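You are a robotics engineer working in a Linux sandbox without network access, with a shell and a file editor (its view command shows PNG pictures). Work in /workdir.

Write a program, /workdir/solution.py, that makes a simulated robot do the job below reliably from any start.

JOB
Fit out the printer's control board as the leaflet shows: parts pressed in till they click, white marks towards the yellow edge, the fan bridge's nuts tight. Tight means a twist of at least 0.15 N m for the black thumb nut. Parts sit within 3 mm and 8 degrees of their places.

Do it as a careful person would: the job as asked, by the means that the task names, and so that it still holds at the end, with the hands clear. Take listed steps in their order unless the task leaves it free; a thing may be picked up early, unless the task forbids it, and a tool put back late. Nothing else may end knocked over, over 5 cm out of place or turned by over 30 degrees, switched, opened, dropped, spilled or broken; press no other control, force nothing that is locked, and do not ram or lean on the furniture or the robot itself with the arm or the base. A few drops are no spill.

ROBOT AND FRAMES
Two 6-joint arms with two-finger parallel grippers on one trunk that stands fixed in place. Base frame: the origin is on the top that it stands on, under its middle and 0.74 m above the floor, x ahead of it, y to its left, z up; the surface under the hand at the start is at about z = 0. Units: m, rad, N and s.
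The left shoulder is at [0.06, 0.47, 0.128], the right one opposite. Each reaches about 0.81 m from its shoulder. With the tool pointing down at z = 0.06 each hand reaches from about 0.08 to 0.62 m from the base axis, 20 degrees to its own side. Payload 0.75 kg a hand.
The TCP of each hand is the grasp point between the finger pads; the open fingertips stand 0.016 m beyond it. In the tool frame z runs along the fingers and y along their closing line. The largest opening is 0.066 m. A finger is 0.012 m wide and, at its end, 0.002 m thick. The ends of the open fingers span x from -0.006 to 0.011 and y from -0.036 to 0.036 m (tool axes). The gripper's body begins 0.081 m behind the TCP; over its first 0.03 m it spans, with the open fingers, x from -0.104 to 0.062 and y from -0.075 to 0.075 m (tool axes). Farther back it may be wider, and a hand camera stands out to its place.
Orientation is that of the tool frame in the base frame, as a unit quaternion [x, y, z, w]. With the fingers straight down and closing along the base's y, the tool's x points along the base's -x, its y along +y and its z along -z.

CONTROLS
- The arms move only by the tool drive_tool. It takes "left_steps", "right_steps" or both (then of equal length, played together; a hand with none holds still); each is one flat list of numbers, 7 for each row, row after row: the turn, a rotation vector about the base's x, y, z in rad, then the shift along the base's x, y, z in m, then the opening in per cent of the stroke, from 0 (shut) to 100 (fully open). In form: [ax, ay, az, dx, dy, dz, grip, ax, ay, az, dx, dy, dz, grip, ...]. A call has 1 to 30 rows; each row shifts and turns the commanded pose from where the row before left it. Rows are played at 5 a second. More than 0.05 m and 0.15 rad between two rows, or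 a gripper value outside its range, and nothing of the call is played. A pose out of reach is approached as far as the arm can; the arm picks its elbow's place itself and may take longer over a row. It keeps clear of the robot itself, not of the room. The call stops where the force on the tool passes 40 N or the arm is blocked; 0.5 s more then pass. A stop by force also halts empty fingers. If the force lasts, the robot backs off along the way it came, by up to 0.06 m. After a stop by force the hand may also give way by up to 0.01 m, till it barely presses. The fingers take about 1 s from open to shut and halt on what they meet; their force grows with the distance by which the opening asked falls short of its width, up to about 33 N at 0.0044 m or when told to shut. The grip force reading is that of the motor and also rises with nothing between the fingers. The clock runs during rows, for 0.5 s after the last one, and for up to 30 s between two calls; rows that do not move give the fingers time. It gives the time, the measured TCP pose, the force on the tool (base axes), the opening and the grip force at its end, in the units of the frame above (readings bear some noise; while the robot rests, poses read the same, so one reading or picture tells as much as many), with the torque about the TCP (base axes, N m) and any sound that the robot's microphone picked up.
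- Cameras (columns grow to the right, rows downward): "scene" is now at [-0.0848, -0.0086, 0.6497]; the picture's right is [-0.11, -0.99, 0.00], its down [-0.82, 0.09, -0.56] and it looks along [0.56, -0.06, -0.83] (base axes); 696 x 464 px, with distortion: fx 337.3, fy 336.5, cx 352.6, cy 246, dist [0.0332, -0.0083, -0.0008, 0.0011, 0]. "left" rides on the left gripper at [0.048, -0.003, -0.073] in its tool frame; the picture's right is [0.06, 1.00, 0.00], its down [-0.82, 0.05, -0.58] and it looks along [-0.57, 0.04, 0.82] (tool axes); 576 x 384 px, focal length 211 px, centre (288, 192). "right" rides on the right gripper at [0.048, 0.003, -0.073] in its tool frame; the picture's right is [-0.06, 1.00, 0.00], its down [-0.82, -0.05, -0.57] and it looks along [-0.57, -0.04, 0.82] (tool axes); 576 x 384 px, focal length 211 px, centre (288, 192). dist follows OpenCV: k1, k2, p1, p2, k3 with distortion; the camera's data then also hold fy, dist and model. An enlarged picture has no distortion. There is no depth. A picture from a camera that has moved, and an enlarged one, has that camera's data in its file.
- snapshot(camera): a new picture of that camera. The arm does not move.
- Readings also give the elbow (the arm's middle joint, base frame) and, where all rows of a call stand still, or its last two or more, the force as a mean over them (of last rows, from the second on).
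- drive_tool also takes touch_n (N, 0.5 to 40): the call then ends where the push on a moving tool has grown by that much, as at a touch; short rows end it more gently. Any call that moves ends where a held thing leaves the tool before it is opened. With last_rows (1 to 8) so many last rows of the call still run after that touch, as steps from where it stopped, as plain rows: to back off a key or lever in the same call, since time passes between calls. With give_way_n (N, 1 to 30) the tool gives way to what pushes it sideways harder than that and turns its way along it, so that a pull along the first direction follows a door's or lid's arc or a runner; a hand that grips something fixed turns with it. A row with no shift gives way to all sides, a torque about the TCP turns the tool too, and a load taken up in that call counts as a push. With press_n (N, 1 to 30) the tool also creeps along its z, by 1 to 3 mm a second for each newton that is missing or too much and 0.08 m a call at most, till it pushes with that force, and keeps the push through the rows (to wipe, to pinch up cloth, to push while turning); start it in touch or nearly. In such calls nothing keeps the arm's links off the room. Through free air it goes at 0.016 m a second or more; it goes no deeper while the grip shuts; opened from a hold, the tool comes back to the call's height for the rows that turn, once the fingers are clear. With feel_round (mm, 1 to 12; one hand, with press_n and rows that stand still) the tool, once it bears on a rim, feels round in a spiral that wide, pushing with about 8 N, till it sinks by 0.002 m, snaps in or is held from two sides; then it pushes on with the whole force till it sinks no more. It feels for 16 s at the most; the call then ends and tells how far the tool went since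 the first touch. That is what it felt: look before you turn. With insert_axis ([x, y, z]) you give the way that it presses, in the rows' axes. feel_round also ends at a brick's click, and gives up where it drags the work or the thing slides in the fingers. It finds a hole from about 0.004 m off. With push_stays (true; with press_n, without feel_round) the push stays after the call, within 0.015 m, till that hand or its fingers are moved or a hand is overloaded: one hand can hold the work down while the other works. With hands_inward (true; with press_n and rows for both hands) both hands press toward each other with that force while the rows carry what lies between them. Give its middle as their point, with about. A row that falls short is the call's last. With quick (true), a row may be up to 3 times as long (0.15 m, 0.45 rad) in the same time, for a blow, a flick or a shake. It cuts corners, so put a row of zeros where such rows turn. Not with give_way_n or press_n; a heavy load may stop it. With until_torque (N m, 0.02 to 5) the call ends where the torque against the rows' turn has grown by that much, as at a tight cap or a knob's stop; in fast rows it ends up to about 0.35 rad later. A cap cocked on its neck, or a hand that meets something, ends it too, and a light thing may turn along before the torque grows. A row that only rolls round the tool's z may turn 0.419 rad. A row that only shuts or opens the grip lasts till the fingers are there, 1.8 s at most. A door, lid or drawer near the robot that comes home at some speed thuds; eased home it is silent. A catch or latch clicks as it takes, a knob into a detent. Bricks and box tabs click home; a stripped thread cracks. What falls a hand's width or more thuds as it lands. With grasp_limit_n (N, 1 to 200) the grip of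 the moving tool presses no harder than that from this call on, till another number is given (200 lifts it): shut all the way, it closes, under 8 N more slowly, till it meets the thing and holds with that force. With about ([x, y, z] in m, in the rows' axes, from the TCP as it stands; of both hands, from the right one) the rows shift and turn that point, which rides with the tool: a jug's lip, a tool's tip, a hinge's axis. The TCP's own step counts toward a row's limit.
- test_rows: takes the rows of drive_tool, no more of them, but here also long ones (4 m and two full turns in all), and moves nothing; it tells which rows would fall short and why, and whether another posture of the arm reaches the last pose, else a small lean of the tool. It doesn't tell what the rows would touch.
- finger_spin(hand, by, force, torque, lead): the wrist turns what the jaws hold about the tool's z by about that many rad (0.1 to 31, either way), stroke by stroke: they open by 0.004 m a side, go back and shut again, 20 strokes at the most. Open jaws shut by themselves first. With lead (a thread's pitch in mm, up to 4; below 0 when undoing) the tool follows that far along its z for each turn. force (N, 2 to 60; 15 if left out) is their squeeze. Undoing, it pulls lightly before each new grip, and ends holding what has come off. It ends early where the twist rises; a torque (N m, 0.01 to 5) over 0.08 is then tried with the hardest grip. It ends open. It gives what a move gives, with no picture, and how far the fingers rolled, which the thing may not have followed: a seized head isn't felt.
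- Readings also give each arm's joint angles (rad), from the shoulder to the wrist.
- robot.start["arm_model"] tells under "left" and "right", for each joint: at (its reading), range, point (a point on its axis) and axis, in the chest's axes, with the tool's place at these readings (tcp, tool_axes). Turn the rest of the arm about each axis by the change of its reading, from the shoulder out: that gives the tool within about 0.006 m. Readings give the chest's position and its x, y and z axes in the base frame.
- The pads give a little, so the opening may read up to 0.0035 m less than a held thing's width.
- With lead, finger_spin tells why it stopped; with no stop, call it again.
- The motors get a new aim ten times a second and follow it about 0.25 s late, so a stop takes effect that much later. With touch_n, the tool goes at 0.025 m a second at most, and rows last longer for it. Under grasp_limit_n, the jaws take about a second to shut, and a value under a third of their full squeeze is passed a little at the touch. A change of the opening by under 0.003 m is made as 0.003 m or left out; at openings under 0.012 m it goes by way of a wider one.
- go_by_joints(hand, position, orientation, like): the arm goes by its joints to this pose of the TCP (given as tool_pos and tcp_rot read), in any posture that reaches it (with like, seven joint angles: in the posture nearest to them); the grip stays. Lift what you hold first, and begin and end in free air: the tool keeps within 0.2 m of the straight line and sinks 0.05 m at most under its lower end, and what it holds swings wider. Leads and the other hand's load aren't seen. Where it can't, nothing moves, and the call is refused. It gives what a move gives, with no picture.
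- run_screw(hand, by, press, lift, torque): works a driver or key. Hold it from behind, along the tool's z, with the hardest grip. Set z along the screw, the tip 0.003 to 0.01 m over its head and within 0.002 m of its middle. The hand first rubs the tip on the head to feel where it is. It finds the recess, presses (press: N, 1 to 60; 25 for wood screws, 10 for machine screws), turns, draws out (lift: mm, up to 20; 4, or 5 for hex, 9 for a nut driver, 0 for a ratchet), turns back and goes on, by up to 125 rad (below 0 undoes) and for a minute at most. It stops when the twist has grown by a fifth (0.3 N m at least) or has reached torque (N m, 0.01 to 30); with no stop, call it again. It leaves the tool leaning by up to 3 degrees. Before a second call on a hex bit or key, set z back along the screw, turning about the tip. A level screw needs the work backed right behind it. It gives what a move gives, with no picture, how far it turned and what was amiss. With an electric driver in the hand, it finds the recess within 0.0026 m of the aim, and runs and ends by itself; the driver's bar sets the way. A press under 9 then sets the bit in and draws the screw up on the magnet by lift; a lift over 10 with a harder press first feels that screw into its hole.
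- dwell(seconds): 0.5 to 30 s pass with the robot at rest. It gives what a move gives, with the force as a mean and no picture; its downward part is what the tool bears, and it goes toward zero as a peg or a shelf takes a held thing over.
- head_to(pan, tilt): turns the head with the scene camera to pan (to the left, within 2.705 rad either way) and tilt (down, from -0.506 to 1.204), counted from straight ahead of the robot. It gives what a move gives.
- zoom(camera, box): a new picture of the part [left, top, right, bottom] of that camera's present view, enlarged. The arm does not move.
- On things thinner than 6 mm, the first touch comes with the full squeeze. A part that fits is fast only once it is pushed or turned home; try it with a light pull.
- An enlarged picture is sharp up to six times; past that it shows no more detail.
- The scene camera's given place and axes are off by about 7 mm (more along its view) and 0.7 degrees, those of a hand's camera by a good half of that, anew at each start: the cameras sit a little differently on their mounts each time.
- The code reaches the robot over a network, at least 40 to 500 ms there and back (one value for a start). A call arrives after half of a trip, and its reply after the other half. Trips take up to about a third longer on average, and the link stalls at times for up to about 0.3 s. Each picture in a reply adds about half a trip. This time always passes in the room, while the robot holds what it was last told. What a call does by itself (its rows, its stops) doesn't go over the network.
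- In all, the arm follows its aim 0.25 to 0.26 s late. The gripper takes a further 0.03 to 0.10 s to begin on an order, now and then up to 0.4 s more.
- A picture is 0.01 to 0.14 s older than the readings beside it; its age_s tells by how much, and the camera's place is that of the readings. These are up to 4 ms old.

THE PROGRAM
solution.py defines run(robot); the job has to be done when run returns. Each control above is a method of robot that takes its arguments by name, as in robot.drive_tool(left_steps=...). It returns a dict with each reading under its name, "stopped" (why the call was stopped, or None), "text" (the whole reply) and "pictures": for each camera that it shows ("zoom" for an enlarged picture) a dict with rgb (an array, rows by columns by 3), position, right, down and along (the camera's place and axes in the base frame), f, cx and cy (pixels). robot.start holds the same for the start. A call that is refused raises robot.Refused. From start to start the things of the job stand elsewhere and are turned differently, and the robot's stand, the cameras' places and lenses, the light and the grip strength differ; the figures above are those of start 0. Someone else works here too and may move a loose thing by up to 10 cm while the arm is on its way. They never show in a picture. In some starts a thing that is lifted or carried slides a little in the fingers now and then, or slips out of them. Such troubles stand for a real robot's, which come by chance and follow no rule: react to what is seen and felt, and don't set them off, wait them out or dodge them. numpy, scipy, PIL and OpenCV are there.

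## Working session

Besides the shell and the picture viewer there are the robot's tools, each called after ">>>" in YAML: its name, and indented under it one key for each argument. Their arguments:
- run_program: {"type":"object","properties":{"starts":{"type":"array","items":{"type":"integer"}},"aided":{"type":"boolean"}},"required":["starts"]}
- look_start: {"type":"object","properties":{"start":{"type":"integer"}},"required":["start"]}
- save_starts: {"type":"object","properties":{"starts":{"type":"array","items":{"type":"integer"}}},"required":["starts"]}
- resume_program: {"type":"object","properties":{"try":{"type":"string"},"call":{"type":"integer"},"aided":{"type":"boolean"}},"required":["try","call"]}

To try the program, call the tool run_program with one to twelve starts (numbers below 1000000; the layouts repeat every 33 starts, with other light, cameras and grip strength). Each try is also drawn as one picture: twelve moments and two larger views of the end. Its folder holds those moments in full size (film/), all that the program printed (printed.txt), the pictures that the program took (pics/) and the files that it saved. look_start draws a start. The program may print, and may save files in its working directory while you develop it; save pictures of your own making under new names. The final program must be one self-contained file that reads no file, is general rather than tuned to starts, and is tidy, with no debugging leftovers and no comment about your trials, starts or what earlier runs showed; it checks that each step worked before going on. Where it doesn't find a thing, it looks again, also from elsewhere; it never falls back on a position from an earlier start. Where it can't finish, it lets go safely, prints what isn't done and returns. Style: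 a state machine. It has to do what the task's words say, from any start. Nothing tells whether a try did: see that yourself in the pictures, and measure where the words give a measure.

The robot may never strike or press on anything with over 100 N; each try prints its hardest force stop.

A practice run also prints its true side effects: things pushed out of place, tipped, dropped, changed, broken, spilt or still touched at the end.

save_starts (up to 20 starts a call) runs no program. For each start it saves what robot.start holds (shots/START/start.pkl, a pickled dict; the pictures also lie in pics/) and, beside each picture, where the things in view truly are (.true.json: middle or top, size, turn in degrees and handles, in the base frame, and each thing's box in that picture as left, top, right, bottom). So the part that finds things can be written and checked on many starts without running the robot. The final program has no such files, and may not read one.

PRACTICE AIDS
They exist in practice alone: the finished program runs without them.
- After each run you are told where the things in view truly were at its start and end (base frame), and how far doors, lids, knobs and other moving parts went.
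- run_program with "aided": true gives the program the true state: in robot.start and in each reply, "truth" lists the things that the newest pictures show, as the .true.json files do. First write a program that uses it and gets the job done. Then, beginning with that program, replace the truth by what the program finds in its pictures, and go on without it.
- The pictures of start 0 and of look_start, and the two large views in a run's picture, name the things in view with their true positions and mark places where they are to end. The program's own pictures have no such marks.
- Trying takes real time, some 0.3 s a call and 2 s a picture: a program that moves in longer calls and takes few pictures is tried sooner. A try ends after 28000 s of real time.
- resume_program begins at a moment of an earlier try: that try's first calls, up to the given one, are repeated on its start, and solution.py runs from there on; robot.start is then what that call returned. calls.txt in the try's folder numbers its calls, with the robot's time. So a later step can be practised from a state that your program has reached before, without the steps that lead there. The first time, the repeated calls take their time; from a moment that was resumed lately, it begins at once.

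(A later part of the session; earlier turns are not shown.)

```bash
cd /workdir; cat src/35_things.py src/40_kinematics.py
```

```text
# ---------------------------------------------------------------------------------------------
# The things of the job, as the leaflet shows them
# ---------------------------------------------------------------------------------------------
# The board's frame has its origin in the middle of its top, x away from the yellow edge and y to the left.
# A part's frame is parallel to that when the part is fitted, with its origin on the socket's mouth.

HALF_TURN = pose(turn(np.pi * Z))


@dataclass
class Grip:
    """Two parallel faces to pinch: the closing axis, and the box between them."""
    axis: int
    low: tuple
    high: tuple
    cost: float = 0.0


@dataclass(eq=False)
class Kind:
    name: str
    colour: str
    shape: Shape        # how it looks
    body: Shape         # the room that it takes
    grips: list
    symmetry: list
    top: tuple = None   # where a fingertip presses it home
    flip: np.ndarray = None  # a turn after which it looks nearly, but not quite, the same

    @property
    def stem(self):
        """How far it reaches into its socket."""
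        return -self.shape.low[2]


def header(axis, count, apart):
    """Two rows of pins along the x or y axis, each in a black strip."""
    def oriented(along, across, z, colour):
        return block(*((along, across) if axis == 0 else (across, along)), z, colour)

    solids = []
    for row in (-apart / 2, apart / 2):
        solids.append(oriented(2.54 * count - 0.05, about(row, 2.4), (0, 2.4), "black"))
        solids += [oriented(about(2.54 * (k - (count - 1) / 2), 0.64), about(row, 0.64), (-6.05, 0), "gold")
                   for k in range(count)]
    return solids


def driver(colour):
    card, sink = block(21.45, 15.45, (2.4, 4.1), colour, 0.3), (-4.15, 9.75)
    looks = [card, block(sink, 12.9, (4.1, 6.5), colour), block((-10, -6.6), 8.8, (4.1, 5.25), "white")]
    looks += [block(sink, about(3.567 * (k - 1.5), 2.2), (6.5, 16.9), colour) for k in range(4)]
    body = [block(21.45, 15.45, (0, 4.1), colour), block(sink, 12.9, (4.1, 16.9), colour),
            block(18.5, 13.4, (-6.05, 0), colour)]
    grips = [Grip(1, (-4.15, -6.45, 7), (9.75, 6.45, 16.9)), Grip(0, (-4.15, -6.45, 7), (9.75, 6.45, 16.9), 0.3),
             Grip(0, (-10.7, -7.7, 0.5), (10.7, 7.7, 4.1), 0.2), Grip(1, (-10.7, -7.7, 0.5), (10.7, 7.7, 4.1), 0.2)]
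    return Kind(f"{colour} driver", colour, Shape(looks + header(0, 8, 12.7), 0.8), Shape(body, 2), grips,
                [np.eye(4)], (1, 0, 16.9), HALF_TURN)


def module(name, colour, length, pins, fittings):
    looks = [block(20.6, length, (2.4, 4), colour, 0.3), block((-7.2, -3.8), 16, (4, 5.5), "white")]
    body = [block(20.6, length, (0, 4), colour), block(12, 11, (4, 7), colour),
            block(15.9, 2.54 * pins - 1.9, (-6.05, 0), colour)]
    box = (-10.3, -length / 2, 0.5), (10.3, length / 2, 4)
    return Kind(name, colour, Shape(looks + fittings + header(1, pins, 15.24), 0.8), Shape(body, 2),
                [Grip(0, *box, 0.2), Grip(1, *box)], [np.eye(4)], (0, 0, 7), HALF_TURN)


def relay():
    case = block(16, 22, (0, 24), "black", 0.9)
    blades = [block(7, about(y, 1), (-8.3, 0), "gold") for y in (-6.1, 6.1)]
    label, box = block(8, 14, (23.9, 24.1), "metal"), ((-8, -11, 0), (8, 11, 24))
    return Kind("relay", "black", Shape([case, label] + blades, 0.8), Shape([case, block(7, 13.2, (-8.3, 0), "gold")], 2),
                [Grip(0, *box), Grip(1, *box)], [np.eye(4), HALF_TURN], (0, 0, 24))


def fuse(name, colour):
    looks = [block(18.5, 4.5, (0, 10.8), colour, 0.5), block(19, 5.2, (10.8, 12.3), colour, 0.4)]
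    looks += [block(about(x, 5.1), 0.7, (-6.5, 0), "metal") for x in (-4.6, 4.6)]
    body = [block(18.5, 4.5, (0, 12.3), colour), block(14.3, 0.7, (-6.5, 0), colour)]
    box = (-9.25, -2.25, 0), (9.25, 2.25, 12.3)
    return Kind(f"{name} fuse", colour, Shape(looks, 0.8), Shape(body, 2), [Grip(0, *box), Grip(1, *box)],
                [np.eye(4), HALF_TURN], (0, 0, 12.3))


def terminal_block(colour, ways):
    width = 7.6 * ways - 0.2
    body = [block(12.8, width, (0, 14.9), colour, 0.6), block(6.9, width - 4, (-8, 0), colour, 0.5)]
    looks = [block((-6.3, -2.7), width - 2.6, (14.9, 15.9), "white")]
    for y in 7.6 * (np.arange(ways) - (ways - 1) / 2):
        looks += [column(2, y, 2.3, (14.8, 15.1), "metal", 10), block((-6.6, -6), about(y, 4.2), (3, 7.4), "black")]
    box = (-6.4, -width / 2, 0), (6.4, width / 2, 14.9)
    return Kind(f"{colour} terminal block", colour, Shape(body + looks, 0.8), Shape(body, 2),
                [Grip(0, *box), Grip(1, *box)], [np.eye(4)], (0, 0, 14.9), HALF_TURN)


def stick():
    solids = [block(17, 7.6, (0, 31.5), "teal", 1.6), block(8.4, 2.5, (-6.5, 0), "metal", 0.5)]
    box = (-8.5, -3.8, 1), (8.5, 3.8, 30.5)
    return Kind("stick", "teal", Shape(solids, 0.8), Shape(solids, 2), [Grip(0, *box), Grip(1, *box)],
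                [np.eye(4), HALF_TURN], (0, 0, 31.5))


def bridge():
    solids = [block(46, 216, (0, 4), "white")] + [block(40, about(y, 40), (4, 14), "black", 0.3) for y in (-30, 30)]
    marks = [column(0, y, 8, (14, 14.1), "white") for y in (-30, 30)] + [column(0, y, 3.3, (4, 4.1), "metal") for y in (-95, 95)]
    return Kind("fan bridge", "black", Shape(solids + marks, 1.5), Shape(solids, 4), [Grip(0, (-23, -7, 0), (23, 7, 4))],
                [np.eye(4), HALF_TURN])


def thumb_nut():
    section = [(x, y, z) for y in (-2.3, 2.3) for z, reach in ((0, 11.8), (12.6, 11.8), (14, 10.2)) for x in (-reach, reach)]
    ribs = [(np.array(section) @ turn(k * np.pi / 5 * Z).T, "black", 0.0) for k in range(5)]
    rings = [column(0, 0, 10.5, (0, 14), "black", 20), column(0, 0, 6, (-0.05, 14.05), "gold", 20), column(0, 0, 3.9, (-0.1, 14.1), "black", 10)]
    return Kind("thumb nut", "black", Shape(ribs + rings, 1.0), Shape([column(0, 0, 11.9, (0, 14), "black", 20)], 3),
                [Grip(1, (-4, -11.9, 0), (4, 11.9, 12.6)), Grip(2, (-9, -9, 0), (9, 9, 14), 0.3)],
                [pose(turn(k * np.pi / 5 * Z)) for k in range(10)], flip=pose(turn(np.pi * X), 14 * Z))


DRIVERS = {colour: driver(colour) for colour in ("blue", "gold", "red")}
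PROCESSOR = module("processor", "blue", 43.6, 16, [block(11.8, 10.8, (4, 7.05), "black"),
                                                   block(8.4, (14.5, 21.3), (4, 7.05), "metal", 0.3),
                                                   block(8.6, about(-14, 3.5), (4, 6.1), "metal", 0.5)])
WIRELESS = module("wireless module", "purple", 25.8, 9, [block(12, 11, (4, 7), "metal", 0.3)])
STICK, RELAY, BRIDGE, NUT = stick(), relay(), bridge(), thumb_nut()
FUSES = [fuse("red", "red"), fuse("blue", "blue"), fuse("yellow", "gold")]
GREEN_BLOCK, ORANGE_BLOCK = terminal_block("green", 2), terminal_block("orange", 3)

BOARD_HEIGHT = 63.0
POSTS = [np.array([44.0, y, 33.0]) for y in (95, -95)]


def board_shapes():
    """The board as it looks, the room that it takes on its power supply, and the fittings on it."""
    def socket(x, y, depth, width, height, colour):
        return block(about(x, depth), about(y, width), (0, height), colour)

    sockets = [socket(44, 32 * k + row, 22.24, 4.85, 8.34, colour) for row in (-6.35, 6.35)
               for k, colour in zip(range(2, -3, -1), ("blue", "blue", "gold", "gold", "red"))]
    sockets += [socket(row, y, 4.75, length, 7.91, "black") for row in (-7.6, 7.6) for y, length in ((48, 42.35), (-3, 24.58))]
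    sockets += [socket(0, y, 18, 24, 9.67, "white") for y in (-44, -81)] + [socket(0, 92, 12.43, 6.7, 8.64, "metal")]
    sockets += [socket(-44, y, 20.82, 7.51, 8.59, "black") for y in (90, 68, 46)]
    sockets += [socket(-44, y, 11.48, width, 9.13, "black") for y, width in ((16, 15.74), (-13, 15.74), (-47, 23.34), (-84, 23.34))]
    posts = [solid for x, y, top in POSTS for solid in (column(x, y, 6, (0, top), "metal", 6),
                                                        column(x, y, 2.96, (top, 45), "metal", 16))]
    plate = [block((-61.1, 69.7), 211.8, (-2.5, 0), "board"), block((-61.1, 71.5), 217.6, (-5, -2.49), "black"),
             block((-68.4, -61.1), 217.6, (-9.7, 0), "gold")]
    supply = block((-68.4, 71.5), 217.6, (-BOARD_HEIGHT, 0), "metal")
    return Shape(plate + sockets + posts, 2), Shape([supply] + sockets + posts, 3), Shape(plate[2:] + sockets + posts, 20)


BOARD, BOARD_BODY, FITTINGS = board_shapes()
SUPPLY = Shape([block((-61, 65), 207, (-BOARD_HEIGHT, -5), "metal")], 50)
MAT = Shape([block((-143, 141), 732, (-BOARD_HEIGHT, 8 - BOARD_HEIGHT), "white")], 3)
HOLDERS = Shape([block(about(-91.8, 25.5), about(y, 12.3), (-55, -49), "white") for y in (-156, -196, -236)]
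                + [block(about(-31.5, 18.4), about(y, width), (-55, -47.3), "white")
                   for y, width in ((-156, 22.5), (-211, 22.5), (-266, 30.4), (-321, 30.4))]
                + [block(about(-90, 19.6), about(-301, 13.7), (-55, -48.5), "white")], 3)

# What goes where, in the leaflet's order.
PLAN = ([(DRIVERS[colour], (44, y, 8.34)) for colour, y in zip(("blue", "blue", "gold", "gold", "red"), range(64, -65, -32))]
        + [(PROCESSOR, (0, 48, 7.91)), (WIRELESS, (0, -3, 7.91))]
        + [(STICK, (0, 92, 8.64)), (RELAY, (0, -44, 9.67)), (RELAY, (0, -81, 9.67))]
        + [(kind, (-44, y, 8.59)) for kind, y in zip(FUSES, (90, 68, 46))]
        + [(kind, (-44, y, 9.13)) for kind, y in ((GREEN_BLOCK, 16), (GREEN_BLOCK, -13), (ORANGE_BLOCK, -47), (ORANGE_BLOCK, -84))]
        + [(BRIDGE, (44, 0, 33))] + [(NUT, post + 4 * Z) for post in POSTS])


# ---------------------------------------------------------------------------------------------
# The gripper
# ---------------------------------------------------------------------------------------------

TIP = np.array([3.2, 0.0, 16.0])  # middle of the fingertips, in the tool's frame
FULL_OPENING = 66.0


def finger(side):
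    """One finger of the shut gripper, as two solids between sections (z, x from, x to, y from, y to)."""
    tip, waist = (16, -1.8, 8.2, 0, 1.6), (-24, -16.2, 16.7, 4.05, 18.8)
    rear = [waist, (-45, -24, 29, 6, 28), (-54, -27, 31, 7, 28), (-63, -24, 26, 7.9, 28)]
    return [(np.array([[x, side * y, z] for z, *span in sections for x in span[:2] for y in span[2:]], float), "black", 0.0)
            for sections in ([tip, waist], rear)]


FINGERS = {side: Shape(finger(side), 2) for side in (-1, 1)}
PALM = Shape([block((-22, 24), 150, (-111, -80), "black"), block((-22, 24), 122, (-80, -63), "black"),
              block((22, 70), 22, (-94, -68), "black"), block((-112, -22), 50, (-150, -92), "black"),
              block((-30, 26), 72, (-200, -111), "black")], 8)


def finger_places(opening):
    """Both fingers with their poses in the tool's frame."""
    return [(shape, shift(side * opening / 2 * Y)) for side, shape in FINGERS.items()]
# ---------------------------------------------------------------------------------------------
# Kinematics
# ---------------------------------------------------------------------------------------------

SHOULDERS = {"left": np.array([60.0, 470.0, 128.0]), "right": np.array([60.0, -470.0, 128.0])}
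UPPER_ARM, UPPER_BEND, FOREARM, WRIST_TO_TCP = 305.85, 0.196, 300.0, 199.7
# Joints: waist, shoulder, elbow, forearm roll, wrist pitch, wrist roll. The wrist never passes straight.
JOINT_LOW = np.array([-2.6, -1.6, 0.25, -2.9, 0.3, -2.9])
JOINT_HIGH = np.array([2.6, 1.15, 2.95, 2.9, 2.1, 2.9])
JOINT_AXES = (2, 1, 1, 2, 1, 2)
DOWN = np.diag([-1.0, 1.0, -1.0])


def spin(axis, angle):
    """Rotation matrices about one of the three axes, for an array of angles."""
    angle = np.asarray(angle, float)
    R = np.zeros(angle.shape + (3, 3))
    a, b = (axis + 1) % 3, (axis + 2) % 3
    R[..., axis, axis] = 1
    R[..., a, a] = R[..., b, b] = np.cos(angle)
    R[..., b, a] = np.sin(angle)
    R[..., a, b] = -R[..., b, a]
    return R


def links(hand, joints):
    """Poses of the six links, each at its joint, and of the tool; for an array of postures."""
    joints = np.asarray(joints, float)
    T = np.broadcast_to(shift(SHOULDERS[hand]), joints.shape[:-1] + (4, 4))
    lengths = {2: UPPER_ARM * np.array([np.sin(UPPER_BEND), 0, np.cos(UPPER_BEND)]), 3: FOREARM * Z}
    chain = []
    for k, axis in enumerate(JOINT_AXES):
        step = np.broadcast_to(shift(lengths.get(k, 0)), T.shape).copy()
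        step[..., :3, :3] = spin(axis, joints[..., k])
        T = T @ step
        chain.append(T)
    return chain + [T @ shift(WRIST_TO_TCP * Z)]


def forward(hand, joints):
    return links(hand, joints)[-1]


def backward(hand, T):
    """Joints for an array of tool poses; an arm that would have to be longer is stretched straight."""
    R = T[..., :3, :3]
    wrist = T[..., :3, 3] - WRIST_TO_TCP * R[..., 2] - SHOULDERS[hand]
    out, span = np.hypot(wrist[..., 0], wrist[..., 1]), np.linalg.norm(wrist, axis=-1)
    waist = np.arctan2(wrist[..., 1], wrist[..., 0])
    bend = np.arccos(np.clip((span ** 2 - UPPER_ARM ** 2 - FOREARM ** 2) / (2 * UPPER_ARM * FOREARM), -1, 1))
    lean = np.arctan2(out, wrist[..., 2]) - np.arctan2(FOREARM * np.sin(bend), UPPER_ARM + FOREARM * np.cos(bend))
    W = np.swapaxes(spin(2, waist) @ spin(1, lean + bend), -1, -2) @ R
    return np.stack([waist, lean - UPPER_BEND, bend + UPPER_BEND, np.arctan2(W[..., 1, 2], W[..., 0, 2]),
                     np.arccos(np.clip(W[..., 2, 2], -1, 1)), np.arctan2(W[..., 2, 1], -W[..., 2, 0])], -1)


def leeway(joints):
    """How far the joint nearest to its limit is from it; below zero, the posture is out of range."""
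    return np.minimum(joints - JOINT_LOW, JOINT_HIGH - joints).min(-1)


def joint_effects(hand, joints, point):
    """Turn, and shift of a point that rides on the tool, per rad of each joint (one column each)."""
    chain = links(hand, joints)
    axes = np.array([T[:3, axis] for T, axis in zip(chain, JOINT_AXES)])
    return np.c_[axes, np.cross(axes, point - np.array([T[:3, 3] for T in chain[:6]]))].T


def gravity_loads(hand, joints):
    """Torque of the arm's weight about each joint, in N m."""
    chain = links(hand, joints)
    weights = [(1, (30, 0, 200), 8.0), (2, (0, 0, 140), 7.0), (4, (0, 0, 40), 2.0), (5, (-12, 0, 85), 7.0)]
    loads = np.zeros(np.shape(joints))
    for link, middle, newtons in weights:
        at = chain[link][..., :3, :3] @ np.array(middle, float) + chain[link][..., :3, 3]
        for k in range(1, link + 1):
            reach, axis = (at - chain[k][..., :3, 3]) / 1000, chain[k][..., :3, JOINT_AXES[k]]
            loads[..., k] += newtons * (reach[..., 0] * axis[..., 1] - reach[..., 1] * axis[..., 0])
    return loads
```

```bash
cd /workdir; cat src/50_rig.py src/55_calibration.py src/60_room.py
```

```text
# ---------------------------------------------------------------------------------------------
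# The robot
# ---------------------------------------------------------------------------------------------

class Trouble(Exception):
    """A step did not work out."""


SAG = np.zeros(6)  # rad that each joint gives per N m of load
GAINS = np.array([43.0, 265, 227, 10, 37, 10])  # N m that each motor pulls with per rad that it is off its aim


class Camera:
    """Takes pictures. `mount` is its pose on whatever carries it."""

    def __init__(self, robot, name):
        shot = robot.start["pictures"][name]
        self.robot, self.name = robot, name
        self.white = np.percentile(shot["rgb"].reshape(-1, 3), 98, axis=0)
        self.lens = Picture.of(shot, self.white)
        self.barrel = np.array(shot.get("dist", (0, 0))[:2], float)
        self.mount = self.lens.camera

    @property
    def pose(self):
        return self.mount

    def snapshot(self):
        return self.develop(self.robot.snapshot(camera=self.name)["pictures"][self.name])

    def close_up(self, points):
        """An enlarged picture that holds these points of the base frame."""
        seen = carry(inverse(self.pose), np.reshape(points, (-1, 3)))
        flat = seen[:, :2] / np.maximum(seen[:, 2:], 15)
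        square = np.minimum((flat ** 2).sum(1, keepdims=True), 2)
        pixels = self.lens.focal * flat * (1 + self.barrel[0] * square + self.barrel[1] * square ** 2) + self.lens.centre
        size, low, high = self.lens.size, pixels.min(0), pixels.max(0)
        half = np.ceil(size[0] * np.clip(((high - low) / size).max(), 1 / 6, 1) / 6) * np.array([3, 2])
        corner = np.round(np.clip((low + high) / 2, half, size - half) - half)
        box = [int(value) for value in (*corner, *(corner + 2 * half))]
        return self.develop(self.robot.zoom(camera=self.name, box=box)["pictures"]["zoom"])

    def develop(self, shot):
        picture = Picture.of(shot, self.white)
        picture.camera = self.pose
        return picture


class Arm(Camera):
    """An arm with its camera. `motors` are its joints as read, `joints` as they truly stand."""

    def __init__(self, robot, name):
        super().__init__(robot, name)
        self.offsets = np.zeros(6)
        self.read(robot.start)
        self.mount = inverse(self.tool) @ self.mount
        self.aim = self.motors.copy()   # the joints that the motors pull towards
        self.grip = self.opening        # the opening asked for
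        self.load = None                # the part that it holds, if any
        side = np.sign(SHOULDERS[name][1])
        self.home = backward(name, pose(DOWN, (300, side * 560, 250)))

    def read(self, reply):
        self.motors = backward(self.name, pose(Rotation.from_quat(reply[self.name + "_tcp_rot"]).as_matrix(),
                                               1000 * np.array(reply[self.name + "_tool_pos"])))
        self.opening = 1000 * reply[self.name + "_opening"]
        self.force = np.array(reply.get(self.name + "_mean force", reply[self.name + "_wrist_force"]))
        self.update()

    def update(self):
        self.joints = self.motors + self.slack(self.motors)
        self.tool = forward(self.name, self.joints)

    def slack(self, joints):
        return self.offsets + SAG * gravity_loads(self.name, joints)

    @property
    def pose(self):
        return self.tool @ self.mount

    def fingers(self):
        """The fingers, with their poses in the base frame."""
        return [(shape, self.tool @ place) for shape, place in finger_places(self.opening)]

    def dead_band(self):
        """How far each joint stays behind its aim, for friction."""
        wrist = self.tool[:3, 3] - WRIST_TO_TCP * self.tool[:3, 2] - SHOULDERS[self.name]
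        return np.array([2.3, 2 + 0.022 * norm(wrist[:2]), 5.5, 3, 3, 2.3]) / 1000

    def line(self, goal, stride):
        """Postures along a straight way of the fingertips to a tool pose, at most `stride` mm apart."""
        step, tips = gap(self.tool, goal, TIP), carry(self.tool, TIP)
        count = int(max(norm(step[3:]) / stride, norm(step[:3]) / 0.1)) + 1
        return backward(self.name, np.array([nudge(step * k / count, tips) @ self.tool for k in range(1, count + 1)]))


class Rig:
    """The robot's calls, with the joints' friction allowed for."""

    def __init__(self, robot):
        self.robot = robot
        self.clicks = 0
        self.arms = [Arm(robot, "left"), Arm(robot, "right")]
        self.scene = Camera(robot, "scene")

    def other(self, arm):
        return self.arms[1 - self.arms.index(arm)]

    def call(self, control, **arguments):
        try:
            reply = getattr(self.robot, control)(**arguments)
        except self.robot.Refused as refusal:
            raise Trouble(f"{control} was refused: {refusal}") from None
        for arm in self.arms:
            arm.read(reply)
        self.clicks += "snap" in reply["text"]
        return reply

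    def rows(self, arm, steps, **options):
        """Plays steps (turn, shift in mm) of one arm's aim, with its grip as set."""
        grip = float(np.clip(100 * arm.grip / FULL_OPENING, 0, 100))
        flat = [float(value) for step in steps for value in (*step[:3], *(np.array(step[3:]) / 1000), grip)]
        return self.call("drive_tool", **{arm.name + "_steps": flat}, **options)

    def follow(self, arm, postures, rest=0, **options):
        """Leads an arm through these postures, one to a row. Returns the last reply."""
        band, start = arm.dead_band(), arm.motors
        last, aim, steps = start, arm.aim, []
        lead, pushed = np.clip(aim - start, -band, band), np.zeros(6, bool)
        for wanted in postures - arm.slack(postures):
            moving = np.abs(wanted - last) > 0.0006
            lead, pushed = np.where(moving, np.sign(wanted - last) * band, lead), pushed | moving
            last = np.where(moving, wanted, last)
            step = gap(forward(arm.name, aim), forward(arm.name, last + lead))
            pieces = int(max(norm(step[:3]) / 0.145, norm(step[3:]) / 48)) + 1
            steps += [step / pieces] * pieces
            aim = last + lead
        steps += [np.zeros(6)] * rest
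        for first in range(0, len(steps), 30):
            reply = self.rows(arm, steps[first:first + 30], **options)
            if reply["stopped"]:
                arm.aim = arm.motors.copy()
                return reply
        arm.aim = np.where(pushed, arm.motors + lead, np.clip(aim, arm.motors - band, arm.motors + band))
        return reply

    def move(self, arm, goal, stride=12.0, rest=1):
        """Moves the tool straight to a pose."""
        postures = arm.line(goal, stride)
        if leeway(postures).min() < -0.1 or norm(gap(forward(arm.name, postures[-1]), goal)[3:]) > 1:
            raise Trouble("a pose is out of reach")
        if self.follow(arm, postures, rest)["stopped"]:
            raise Trouble("the arm met something")

    def settle(self, arm, goal, across=0.6, along=1.0, tries=6, point=TIP):
        """Corrects the tool till a point of it is within so many mm of its goal, across and along the fingers."""
        for attempt in range(tries + 1):
            error = twice(goal).T @ gap(arm.tool, goal, point)
            ease = 1 + 0.15 * max(0, attempt - 2)
            if norm(error[3:5]) < across * ease and abs(error[5]) < along * ease and norm(error[:3]) < 1.2 * DEG:
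                return True
            if attempt < tries:
                self.move(arm, goal)
        return False

    def withdraw(self, arm, way, stride=12.0):
        """Shifts the tool, as far as the arm reaches."""
        postures = np.clip(arm.line(shift(way) @ arm.tool, stride), JOINT_LOW - 0.08, JOINT_HIGH + 0.08)
        if self.follow(arm, postures, 1)["stopped"]:
            raise Trouble("the arm met something")

    def push(self, arm, point, forces, sways=None):
        """Presses at a point with one force after the other, a row each, while the aim sways by small moves."""
        effects, band = joint_effects(arm.name, arm.joints, point), arm.dead_band()
        aim, steps = arm.aim, []
        for force, sway in zip(forces, np.zeros((len(forces), 6)) if sways is None else sways):
            strain = effects[3:].T @ force / 1000 / GAINS
            wanted = arm.motors + strain + np.clip(2 * strain, -band, band) + np.linalg.solve(effects, sway)
            steps.append(gap(forward(arm.name, aim), forward(arm.name, wanted)))
            aim = wanted
        reply = self.rows(arm, steps)
        arm.aim = arm.motors.copy() if reply["stopped"] else aim
        return reply

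    def relax(self, arm):
        """Takes all push off the tool."""
        step = gap(forward(arm.name, arm.aim), forward(arm.name, arm.motors))
        arm.aim = arm.motors.copy()
        self.rows(arm, [step / 2] * 2)

    def set_grip(self, arm, opening, **options):
        arm.grip = float(np.clip(opening, 0, FULL_OPENING))
        return self.rows(arm, [np.zeros(6)], **options)
# ---------------------------------------------------------------------------------------------
# Calibration
# ---------------------------------------------------------------------------------------------

JOINT_PLAY = np.array([1, 1, 1.2, 2.5, 2.5, 3]) / 1000  # rad by which a joint may stand off its calibrated reading


class Calibration:
    """Kalman filter for the board's pose, the cameras' mounts and the offsets of the arms' joints."""

    def __init__(self, rig, board):
        self.rig, self.board = rig, board
        doubts = {"board": [0.002, 0.002, 0.05, 15, 15, 3], "scene": [0.012] * 3 + [8] * 3, "sag": [0, .002, .003, .02, .02, .02]}
        for arm in rig.arms:
            doubts[arm.name], doubts[arm.name + " joints"] = [0.007] * 3 + [3] * 3, [0.025, 0.02, 0.025, 0.05, 0.05, 0.05]
        self.slots = {name: slice(6 * k, 6 * k + 6) for k, name in enumerate(doubts)}
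        self.covariance = np.diag(np.ravel(list(doubts.values())) ** 2)

    def model(self, camera, point, joints=None):
        """How the board seems to move at a point, for errors in the unknowns; and the covariance from joint play."""
        H, noise, eye = np.zeros((6, len(self.covariance))), np.diag([1e-4] * 3 + [0.05] * 3) ** 2, camera.pose
        if camera is not self.rig.scene:
            joints = camera.joints if joints is None else joints
            effects, eye = joint_effects(camera.name, joints, point), forward(camera.name, joints) @ camera.mount
            H[:, self.slots[camera.name + " joints"]] = -effects
            H[:, self.slots["sag"]] = -effects * gravity_loads(camera.name, joints)
            noise = noise + (effects * JOINT_PLAY ** 2) @ effects.T
        H[:, self.slots[camera.name]] = -lever(point - eye[:3, 3]) @ twice(eye)
        H[:, self.slots["board"]] = lever(point - self.board[:3, 3])
        return H, noise

    def spread(self, camera, pivot):
        """Doubt about where the camera will see the board, in the board's axes."""
        H, noise = self.model(camera, carry(self.board, pivot))
        axes = twice(self.board)
        return np.linalg.cholesky(axes.T @ (H @ self.covariance @ H.T + noise) @ axes)

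    def gain(self, arm, joints):
        """How much a look at the board from this posture would tell."""
        H, noise = self.model(arm, self.board[:3, 3], joints)
        return np.linalg.slogdet(np.eye(6) + H @ self.covariance @ H.T @ np.linalg.inv(noise + np.diag([4e-6] * 3 + [0.1] * 3)))[1]

    def see_board(self, camera, fit, pivot):
        total = np.zeros(len(self.covariance))
        for _ in range(3):
            H, noise = self.model(camera, carry(self.board, pivot))
            noise = noise + twice(self.board) @ fit.covariance @ twice(self.board).T
            K = self.covariance @ H.T @ np.linalg.inv(H @ self.covariance @ H.T + noise)
            step = K @ (gap(self.board, camera.pose @ fit.pose, pivot) + H @ total) - total
            total += step
            self.apply(step)
        self.covariance -= K @ H @ self.covariance

    def see_fingers(self, arm, fit):
        expected = inverse(arm.mount)
        H = np.zeros((6, len(self.covariance)))
        H[:, self.slots[arm.name]] = -lever(carry(expected, TIP))
        noise = twice(expected) @ (fit.covariance + np.diag([0.008] * 3 + [0.15] * 3) ** 2) @ twice(expected).T
        K = self.covariance @ H.T @ np.linalg.inv(H @ self.covariance @ H.T + noise)
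        self.apply(K @ gap(expected, fit.pose, TIP))
        self.covariance -= K @ H @ self.covariance

    def allow_board_shift(self, distance):
        self.covariance[self.slots["board"], self.slots["board"]] += np.diag([0, 0, distance / 150, distance, distance, 0]) ** 2

    def apply(self, step):
        self.board = nudge(step[self.slots["board"]], self.board[:3, 3]) @ self.board
        for camera in self.rig.arms + [self.rig.scene]:
            camera.mount = camera.mount @ nudge(step[self.slots[camera.name]], np.zeros(3))
        SAG[:] += step[self.slots["sag"]]
        for arm in self.rig.arms:
            arm.offsets += step[self.slots[arm.name + " joints"]]
            arm.update()
# ---------------------------------------------------------------------------------------------
# Ways through the room
# ---------------------------------------------------------------------------------------------

# Balls that cover an arm: link, middle, radius.
ARM_BALLS = ([(1, (0, 0, z), 55) for z in (100, 200)] + [(2, (0, 0, z), 52) for z in (0, 70, 140)]
             + [(2, (0, 0, z), 42) for z in (200, 250, 300)]
             + [(6, (0, 0, -150), 45), (6, (3, 0, -2), 24), (6, (2, 0, -40), 38), (6, (52, 0, -80), 22)]
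             + [(6, (x, 0, -120), 36) for x in (-45, -82)] + [(6, (0, y, -92), 33) for y in (-52, 0, 52)])
LINKS = slice(0, 9)  # the balls down to the wrist

TABLE = Shape([block(3000, 3000, (-100, 0), "white")], 500)
CLUTTER = Shape([block(3000, 3000, (-100, 32), "white")], 500)
# The bench's walls, and its far corners, where other things are kept.
SURROUNDINGS = Shape([block((740, 900), 1700, (0, 900), "white")]
                     + [solid for side in (-1, 1) for solid in (block(1800, about(side * 900, 100), (0, 900), "white"),
                                                                block((535, 740), about(side * 740, 230), (0, 170), "white"),
                                                                block((630, 740), about(side * 550, 200), (0, 100), "white"))], 500)
MAST = Shape([column(5, 0, 50, (0, 16), "black"), block((-45, 35), 50, (0, 130), "black"),
              block((-60, 10), 44, (130, 480), "black")], 6)
HEAD = Shape([block((-160, 30), 150, (460, 760), "black"), block((-110, 30), 70, (130, 480), "black")], 50)
BASES = Shape([solid for x, y, _ in SHOULDERS.values() for solid in (
    column(x, y, 106, (0, 22), "black"), column(x, y, 76, (22, 150), "black"), block((-130, 0), about(y, 130), (0, 60), "black"))], 6)
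FITTED_BOARD = Shape([block((-70, 72), 220, (-60, 40), "metal"), block((20, 68), 220, (0, 54), "metal")], 50)
LEAFLET = Shape([(np.array([(x, y, z) for x, z in ((0, 0), (170, 300), (340, 0)) for y in (-218, 218)], float), "white", 0.0)], 8)


def arm_balls(arm, postures, opening):
    """Middles and radii of balls that cover an arm and what it holds, for an array of postures."""
    chain = links(arm.name, postures)
    balls = ARM_BALLS + [(6, (3, side * (opening / 2 + 6), z), radius) for side in (-1, 1) for z, radius in ((4, 15), (-42, 32))]
    if arm.load is not None:
        body, held = arm.load.kind.body, arm.load.place
        size = body.high - body.low
        count = int(size.max() / np.sort(size)[1] + 0.5)
        long = np.eye(3)[size.argmax()] * size.max()
        balls = balls + [(6, carry(held, body.middle + long * ((k + 0.5) / count - 0.5)), norm(size - long * (1 - 1 / count)) / 2)
                         for k in range(count)]
    middles = [chain[link][..., :3, :3] @ np.array(middle, float) + chain[link][..., :3, 3] for link, middle, _ in balls]
    return np.stack(middles, -2), np.array([radius for _, _, radius in balls], float)


class Room:
    """Plans the arms' ways round the board, the leaflet, the camera's mast and each other."""

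    def __init__(self, rig):
        self.rig = rig
        self.obstacles = [(shape, np.eye(4)) for shape in (CLUTTER, SURROUNDINGS, MAST, HEAD)]

    def furnish(self, board, leaflet):
        self.obstacles[4:] = [(FITTED_BOARD, board), (LEAFLET, leaflet)]

    def clearance(self, arm, postures, alone=False, balls=slice(None)):
        """Free room round the arm, or round some of its balls, in each of these postures."""
        middles, radii = arm_balls(arm, postures, max(arm.opening, arm.grip))
        free = np.min([shape.distance(carry(inverse(place), middles)) for shape, place in self.obstacles], 0)
        near_base = np.linalg.norm(middles[..., 8:, :2] - SHOULDERS[arm.name][:2], axis=-1) - 95
        free[..., 8:] = np.minimum(free[..., 8:], np.maximum(near_base, middles[..., 8:, 2] - 330))
        if not alone:
            other = self.rig.other(arm)
            theirs, their_radii = arm_balls(other, other.joints, other.opening)
            free = np.minimum(free, (np.linalg.norm(middles[..., None, :] - theirs, axis=-1) - their_radii).min(-1))
        return (free - radii)[..., balls].min(-1)

    @staticmethod
    def leg(arm, start, end):
        """Postures from one to another, a row apart, slower at both ends."""
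        probe = forward(arm.name, np.linspace(start, end, 9))
        steps = np.array([gap(a, b) for a, b in zip(probe, probe[1:])])
        rows = 8 * max(np.linalg.norm(steps[:, :3], axis=1).max() / 0.135, np.linalg.norm(steps[:, 3:], axis=1).max() / 40,
                       np.abs(end - start).max() / 8 / 0.2)
        pace = np.r_[0.5, np.ones(int(rows)), 0.5, 0.2]
        return start + np.outer(np.cumsum(pace) / pace.sum(), end - start)

    def is_free(self, arm, start, end):
        """Whether the way keeps its distance, or at least comes no nearer than its ends are."""
        count = int(np.abs(end - start) @ [14, 14, 10, 6, 6, 4]) + 3
        free = self.clearance(arm, np.linspace(start, end, count))
        share = np.linspace(0, 1, count)
        needed = np.minimum(20, np.minimum(free[0] - 2 + 2.5 * count * share, free[-1] - 2 + 2.5 * count * (1 - share)))
        return bool((free >= needed).all())

    def route(self, arm, goal):
        """The postures to pass on the way to a goal, ending with it."""
        start = arm.joints
        if self.is_free(arm, start, goal):
            return [goal]
        raised = [[backward(arm.name, shift(lift * Z - back * T[:3, 2]) @ T)
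                   for lift, back in ((50, 0), (0, 60), (110, 0), (60, 60), (170, 0))] for T in forward(arm.name, [start, goal])]
        stops = np.vstack(raised + [arm.home] + [a + (b - a) * share + RANDOM.normal(size=(25, 6)) * [0.2, 0.25, 0.3, 0.2, 0.3, 0.2]
                                                 for a, b in ((start, goal), (arm.home, goal), (arm.home, start)) for share in (0.3, 0.7)])
        stops = stops[(leeway(stops) > 0) & (self.clearance(arm, stops) > 20)]

        def length(a, b):
            return np.linalg.norm((a - b) * [3, 3, 2.5, 1, 1, 0.7], axis=-1)

        first, last = [], []
        for stop in stops[np.argsort(length(start, stops) + length(stops, goal))]:
            there, back = self.is_free(arm, start, stop), self.is_free(arm, stop, goal)
            if there and back:
                return [stop, goal]
            first, last = first + [stop] * there, last + [stop] * back
        pairs = sorted(itertools.product(first[:15], last[:15]), key=lambda pair: length(start, pair[0]) + length(*pair) + length(pair[1], goal))
        for a, b in pairs:
            if self.is_free(arm, a, b):
                return [a, b, goal]
        raise Trouble("there is no free way")

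    def travel(self, arm, goal):
        """Takes the arm to a posture."""
        for _ in range(2):
            stops = [arm.joints] + self.route(arm, goal)
            if self.rig.follow(arm, np.vstack([self.leg(arm, a, b) for a, b in zip(stops, stops[1:])]), 1)["stopped"]:
                raise Trouble("the arm met something on its way")
            if norm(gap(arm.tool, forward(arm.name, goal))[3:]) < 25 and np.abs(arm.joints - goal).max() < 0.5:
                return
        raise Trouble("the arm did not get there")

    def approach(self, arm, goal, *offsets):
        """Travels to the first reachable one of some offsets from a tool pose, and goes on straight from there."""
        for offset in offsets:
            stop = backward(arm.name, shift(offset) @ goal)
            if leeway(stop) > 0.03:
                self.travel(arm, stop)
                return self.rig.move(arm, goal)
        self.travel(arm, backward(arm.name, goal))
```

```bash
cd /workdir; cat src/65_spots.py src/70_survey.py
```

```text
# ---------------------------------------------------------------------------------------------
# Patches of colour
# ---------------------------------------------------------------------------------------------

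PART_COLOURS = sorted({kind.colour for kind, _ in PLAN})
BENCH_LOW, BENCH_HIGH = np.array([-60.0, -760.0]), np.array([700.0, 760.0])  # where parts are sought


@dataclass(eq=False)
class Spot:
    """A patch of colour that may be a part."""
    colour: str
    at: np.ndarray
    area: float


def over_board(board, point):
    return bool((np.abs(carry(inverse(board), point)[:2]) < (70, 109)).all())


def on_plane(picture, pixel, height):
    """The point at this height that a pixel shows."""
    ray, eye = picture.ray(pixel) @ picture.camera[:3, :3].T, picture.camera[:3, 3]
    return eye + ray * ((height - eye[2]) / np.minimum(ray[..., 2:], -0.05))


def outlines(picture, things):
    """Mask of the pixels that these things, with their poses in the base frame, cover."""
    mask = np.zeros(picture.size[::-1], "u1")
    for shape, place in things:
        for corners, _, _ in shape.solids:
            seen = carry(inverse(picture.camera) @ place, corners)
            ahead, behind = seen[seen[:, 2] > 5], seen[seen[:, 2] <= 5]
            if len(ahead):
                cuts = [a + (b - a) * (a[2] - 5) / (a[2] - b[2]) for a in ahead for b in behind]
                pixels = np.clip(picture.project(np.vstack([ahead] + cuts)), -30000, 30000)
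                cv2.fillConvexPoly(mask, cv2.convexHull(np.round(pixels).astype(np.int32)), 1)
    return mask


def find_spots(picture, known, board):
    """The patches of the parts' colours in a picture, but for the things known to be there."""
    rim = np.array([(u, v) for u in np.linspace(0, 1, 5) for v in np.linspace(0, 1, 5)]) * picture.size
    footprint, eye = on_plane(picture, rim, 10)[:, :2], picture.camera[:3, 3]
    low, high = np.maximum(footprint.min(0), BENCH_LOW), np.minimum(footprint.max(0), BENCH_HIGH)
    if (high - low).min() < 30:
        return []
    grid = np.stack(np.meshgrid(np.arange(low[0], high[0]), np.arange(low[1], high[1]), [10.0]), -1)[:, :, 0]
    seen = carry(inverse(picture.camera), grid)
    pixels = picture.project(seen).astype("f")
    from_above = cv2.remap(cv2.blur(picture.rgb, (2, 2)), pixels, None, cv2.INTER_LINEAR, borderMode=cv2.BORDER_REPLICATE)
    covered = cv2.remap(outlines(picture, known) | (picture.rgb.max(2) == 0), pixels, None, cv2.INTER_NEAREST)
    usable = picture.shows(seen) & (seen[..., 2] < 2.5 * picture.focal) & (cv2.dilate(covered, np.ones((5, 5))) == 0)
    tone = np.clip(np.sqrt(from_above) * 230, 0, 255).astype("u1")
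    stands_out = usable & (cv2.absdiff(tone, cv2.medianBlur(tone, 71)).max(2) > 22)
    likeness, spots = colour_maps(from_above), []
    for colour in PART_COLOURS:
        mask = (stands_out & (likeness[COLOURS.index(colour)] > 0.5)).astype("u1")
        mask = cv2.morphologyEx(cv2.morphologyEx(mask, cv2.MORPH_CLOSE, np.ones((3, 3))), cv2.MORPH_OPEN, np.ones((3, 3)))
        if colour == "black":
            mask = cv2.morphologyEx(mask, cv2.MORPH_OPEN, cv2.getStructuringElement(cv2.MORPH_ELLIPSE, (7, 7)))
        _, _, stats, middles = cv2.connectedComponentsWithStats(mask)
        share = cv2.blur(likeness[COLOURS.index(colour)] * usable, (61, 61))
        for (_, _, width, height, area), middle in zip(stats[1:], middles[1:]):
            sprawling = colour == "gold" and share[int(middle[1]), int(middle[0])] > 0.45
            if (90 if colour == "black" else 25) < area and max(width, height) < (130 if colour == "black" else 65) and not sprawling:
                at = np.r_[low + middle, 10.0]
                higher = eye + (at - eye) * (eye[2] - BOARD_HEIGHT - 8) / (eye[2] - 10)
                start, end = carry(inverse(board), [eye, at])
                if over_board(board, higher):
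                    spots.append(Spot(colour, higher, float(area)))
                elif SURROUNDINGS.distance(at) > 0 and SUPPLY.cast(start, (end - start)[None])[0][0] > 1:
                    spots.append(Spot(colour, at, float(area)))
    return spots
# ---------------------------------------------------------------------------------------------
# Looking at the bench
# ---------------------------------------------------------------------------------------------

MAT_COLOUR = np.array([0.64, 0.71, 0.77])


def in_view(camera, things):
    """Shapes with poses in the base frame, as poses in a camera's frame."""
    return [(shape, inverse(camera.pose) @ place) for shape, place in things]


def around(point, reach):
    """Corners of a flat box about a point."""
    return point + reach * np.array(list(itertools.product((-1, 1), (-1, 1), (-0.6, 0.6))))


@dataclass(eq=False)
class Part:
    kind: Kind
    place: np.ndarray   # its pose in the base frame or, while it is held, in the tool's
    holder: Arm = None
    sure: float = 0.0   # evidence that it is this way round, and not flipped

    @property
    def pose(self):
        return self.place if self.holder is None else self.holder.tool @ self.place

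    @property
    def middle(self):
        return carry(self.pose, self.kind.shape.middle)


class Bench:
    """What is known of the board and of the parts about it."""

    def __init__(self, robot):
        self.rig = Rig(robot)
        self.room = Room(self.rig)
        self.calibration = None
        self.mat = self.leaflet = None  # their poses; the mat's frame is the board's where that first stood
        self.parts = []     # loose and held parts that have been recognised
        self.fitted = []    # kinds, with their poses in the board's frame
        self.spots = []     # patches that have not been looked at closely

    @property
    def board(self):
        return self.calibration.board

    def mounted(self):
        """The fitted parts, as shapes with poses."""
        return [(kind.body, self.board @ seat) for kind, seat in self.fitted]

    def covers(self, camera, subject=None):
        """What may hide a part from a camera or, with no part given, the board."""
        things = [finger for arm in self.rig.arms for finger in arm.fingers()] + self.mounted()
        things += [(PALM, arm.tool) for arm in self.rig.arms if arm is not camera]
        things += [(part.kind.body, part.pose) for part in self.parts if part is not subject and part.holder is not None]
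        if subject is not None and self.calibration is not None:
            things += [(BOARD_BODY, self.board @ shift(-1.5 * Z)), (HOLDERS, self.mat)]
        return in_view(camera, things)

    def floors(self):
        return [(TABLE, np.eye(4)), (MAT, self.mat)]

    def afloat(self, kind, place, floors=None):
        """How far a part at this pose would be from what it could rest on; below zero it would sink in."""
        corners = carry(place, kind.shape.hull)
        floors = floors or self.floors() + [(BOARD_BODY, self.board)] + self.mounted()
        return float(min(shape.distance(carry(inverse(T), corners)).min() for shape, T in floors))

    def park(self, arm):
        if np.abs(arm.joints - arm.home).max() > 0.1:
            self.room.travel(arm, arm.home)

    def make_way(self, arm):
        """Takes the other arm out of this one's way."""
        self.park(self.rig.other(arm))

    def balance(self, camera, picture):
        """Sets a camera's white from the mat beside the board."""
        spots = np.array([(x, side * y, 8 - BOARD_HEIGHT) for x in range(-130, 131, 20) for y in range(150, 351, 20) for side in (-1, 1)])
        spots = carry(inverse(picture.camera) @ self.board, spots)
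        u, v = picture.project(spots[picture.shows(spots)]).astype(int).T
        colours = cv2.blur(picture.rgb, (3, 3))[v, u]
        colours = colours[colours.sum(1) >= np.percentile(colours.sum(1), 50)] if len(colours) > 30 else []
        if len(colours):
            camera.white = camera.white * np.median(colours, 0) / MAT_COLOUR

    def spot_board(self):
        """Finds the board with the scene camera, among the green patches in view."""
        scene = self.rig.scene
        overview = scene.snapshot()
        green = (colour_maps(overview.rgb)[COLOURS.index("board")] > 0.5).astype("u1")
        _, _, stats, middles = cv2.connectedComponentsWithStats(cv2.morphologyEx(green, cv2.MORPH_CLOSE, np.ones((5, 5))))
        yellow = cv2.dilate(colour_maps(overview.rgb)[COLOURS.index("gold")], np.ones((5, 5)))
        patches = [(np.sum(yellow[top:top + height + 5, left:left + width] > 0.5) / area, middle)
                   for (left, top, width, height, area), middle in zip(stats[1:], middles[1:]) if area > 800]
        for (_, middle), angle in itertools.product(sorted(patches, key=lambda patch: -patch[0])[:4], (0, -8 * DEG, 8 * DEG)):
            guess = pose(spin(2, angle), on_plane(overview, middle, BOARD_HEIGHT))
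            picture = scene.close_up(carry(guess, BOARD.hull * 1.25))
            fit = Matcher(picture, BOARD, None).track(inverse(scene.pose) @ guess, doubt(0.04, 10), tries=5, enough=0.5)
            if fit.edges > 0.4:
                seen = scene.pose @ fit.pose
                return overview, fit, pose(spin(2, np.arctan2(seen[1, 0], seen[0, 0])), (*seen[:2, 3], BOARD_HEIGHT))
        raise Trouble("the board is not in view")

    def find_board(self):
        overview, fit, self.mat = self.spot_board()
        self.calibration = Calibration(self.rig, self.mat)
        self.calibration.see_board(self.rig.scene, fit, BOARD.middle)
        self.balance(self.rig.scene, overview)
        self.find_leaflet()

    def follow_board(self):
        """Looks whether the board has been shifted, and where to."""
        for arm in self.rig.arms:
            self.park(arm)
        _, fit, level = self.spot_board()
        if norm(gap(self.board, level)[3:5]) > 2 or angle_between(self.board, level) > 1 * DEG:
            self.calibration.board = shift((*(level - self.board)[:2, 3], 0)) @ self.board
            self.calibration.allow_board_shift(20)
            self.calibration.see_board(self.rig.scene, fit, BOARD.middle)
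            self.room.furnish(self.board, self.leaflet)

    def find_leaflet(self):
        """Finds the foot of the leaflet, which stands behind the board."""
        picture = self.rig.scene.snapshot()
        grid = np.stack(np.meshgrid(np.arange(150.0, 330, 2), np.arange(-500.0, 500, 2), [-BOARD_HEIGHT]), -1)[:, :, 0]
        pixels = picture.project(carry(inverse(picture.camera) @ self.board, grid)).astype("f")
        _, saturation, value = cv2.split(cv2.cvtColor(cv2.remap(picture.rgb, pixels, None, cv2.INTER_LINEAR), cv2.COLOR_RGB2HSV))
        white = cv2.morphologyEx(((saturation < 0.14) & (value > 0.6)).astype("u1"), cv2.MORPH_OPEN, np.ones((3, 3)))
        count, labels, stats, _ = cv2.connectedComponentsWithStats(white)
        if count < 2 or stats[1:, 4].max() < 2000:
            raise Trouble("the leaflet is not in view")
        sheet = grid[labels == 1 + stats[1:, 4].argmax()]
        foot = np.percentile(sheet[:, 0], 1)
        across = sheet[sheet[:, 0] < foot + 25, 1]
        self.leaflet = self.board @ shift((foot - 2, (across.min() + across.max()) / 2, -BOARD_HEIGHT))
        self.room.furnish(self.board, self.leaflet)

    def see_board(self, camera, picture, pivot=BOARD.middle):
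        """Fits the board to a picture and learns from it. Returns the fit, or None."""
        fit = Matcher(picture, BOARD, None, self.covers(camera)).track(
            inverse(camera.pose) @ self.board, 1.5 * self.calibration.spread(camera, pivot), pivot, tries=4, enough=0.5)
        if fit.edges < 0.4 or fit.seen < 150:
            return None
        self.calibration.see_board(camera, fit, pivot)
        self.room.furnish(self.board, self.leaflet)
        return fit

    def see_fingers(self, arm):
        """Learns from the fingertips where the hand's camera sits."""
        tips = Shape([(corners + side * arm.opening / 2 * Y, colour, 0.0) for side in (-1, 1)
                      for corners, colour, _ in finger(side)[:1]], 0.7)
        expected = inverse(arm.mount)
        picture = arm.close_up(carry(arm.tool, [(x, y * (arm.opening / 2 + 18), z) for x, z in ((16, 20), (-10, -5)) for y in (-1, 1)]))
        fit = Matcher(picture, tips, carry(expected, TIP)).track(expected, doubt(0.008, 2.5), TIP, tries=4, enough=0.4)
        if fit.edges > 0.25:
            self.calibration.see_fingers(arm, fit)

    def viewpoints(self, arm, target, distances, count=600):
        """Random postures in which the hand's camera sees a point just above its fingers."""
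        up, bearing = np.arcsin(RANDOM.uniform(np.sin(38 * DEG), 1, count)), RANDOM.uniform(-np.pi, np.pi, count)
        eyes = shift(target) @ np.tile(np.eye(4), (count, 1, 1))
        eyes[:, :3, :3] = spin(2, bearing) @ spin(1, np.pi / 2 + up) @ spin(2, RANDOM.uniform(-np.pi, np.pi, count))
        eyes[:, :3, 3] -= eyes[:, :3, 2] * RANDOM.uniform(*distances, (count, 1))
        tools = eyes @ pose(spin(0, -24 * DEG)) @ inverse(arm.mount)
        postures = backward(arm.name, tools)
        postures = postures[(leeway(postures) > 0.1) & (postures[:, 4] > 0.65)]
        postures = postures[self.room.clearance(arm, postures) > 25]
        eyes, clear = (forward(arm.name, postures) @ arm.mount)[:, :3, 3], np.ones(len(postures), bool)
        for shape, place in ((BOARD_BODY, self.board), (LEAFLET, self.leaflet), (BASES, np.eye(4))):
            start = carry(inverse(place), target)
            clear &= shape.cast(start, carry(inverse(place), eyes) - start)[0] > 1
        return postures[clear] if clear.any() else postures

    def calibrate(self, arm):
        """Looks at the board from several postures, to learn how the arm truly stands."""
        arm.grip, seen = FULL_OPENING, 0
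        for attempt in range(12):
            postures = self.viewpoints(arm, carry(self.board, 10 * Z), (170, 420))
            postures = postures[np.argsort(np.abs(postures - arm.joints).max(1))[:60]]
            merit = [self.calibration.gain(arm, joints) - 0.5 * np.abs(joints - arm.joints).max() for joints in postures]
            self.room.travel(arm, postures[np.argmax(merit)])
            if attempt == 0:
                self.balance(arm, arm.snapshot())
            seen += self.see_board(arm, arm.close_up(carry(self.board, BOARD.hull * 1.15))) is not None
            if seen == 6:
                self.park(arm)
                for opening in (60, 22):
                    self.rig.set_grip(arm, opening)
                    self.see_fingers(arm)
                self.mat = self.board
                return
        raise Trouble(f"the {arm.name} camera does not find the board")

    def watch(self, camera, part, angle, distance, picture=None):
        """Looks at a part that is within so much of where it is thought to be. Returns its pose as seen, or None."""
        shape, T = part.kind.shape, inverse(camera.pose) @ part.pose
        if picture is None:
            picture = camera.close_up(around(part.middle, shape.radius + 2 * distance))
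        matcher = Matcher(picture, shape, carry(T, shape.middle), self.covers(camera, part), 8 + 2 * distance)
        fit = matcher.track(T, doubt(angle, distance))
        if part.kind.flip is not None and part.sure < 150:
            flipped = matcher.track(fit.pose @ part.kind.flip, doubt(0.03, 0.7), tries=1)
            part.sure += fit.score - flipped.score
            if part.sure < 0:
                fit, part.sure, part.place = flipped, -part.sure, part.place @ part.kind.flip
        return camera.pose @ fit.pose if fit.good else None
```

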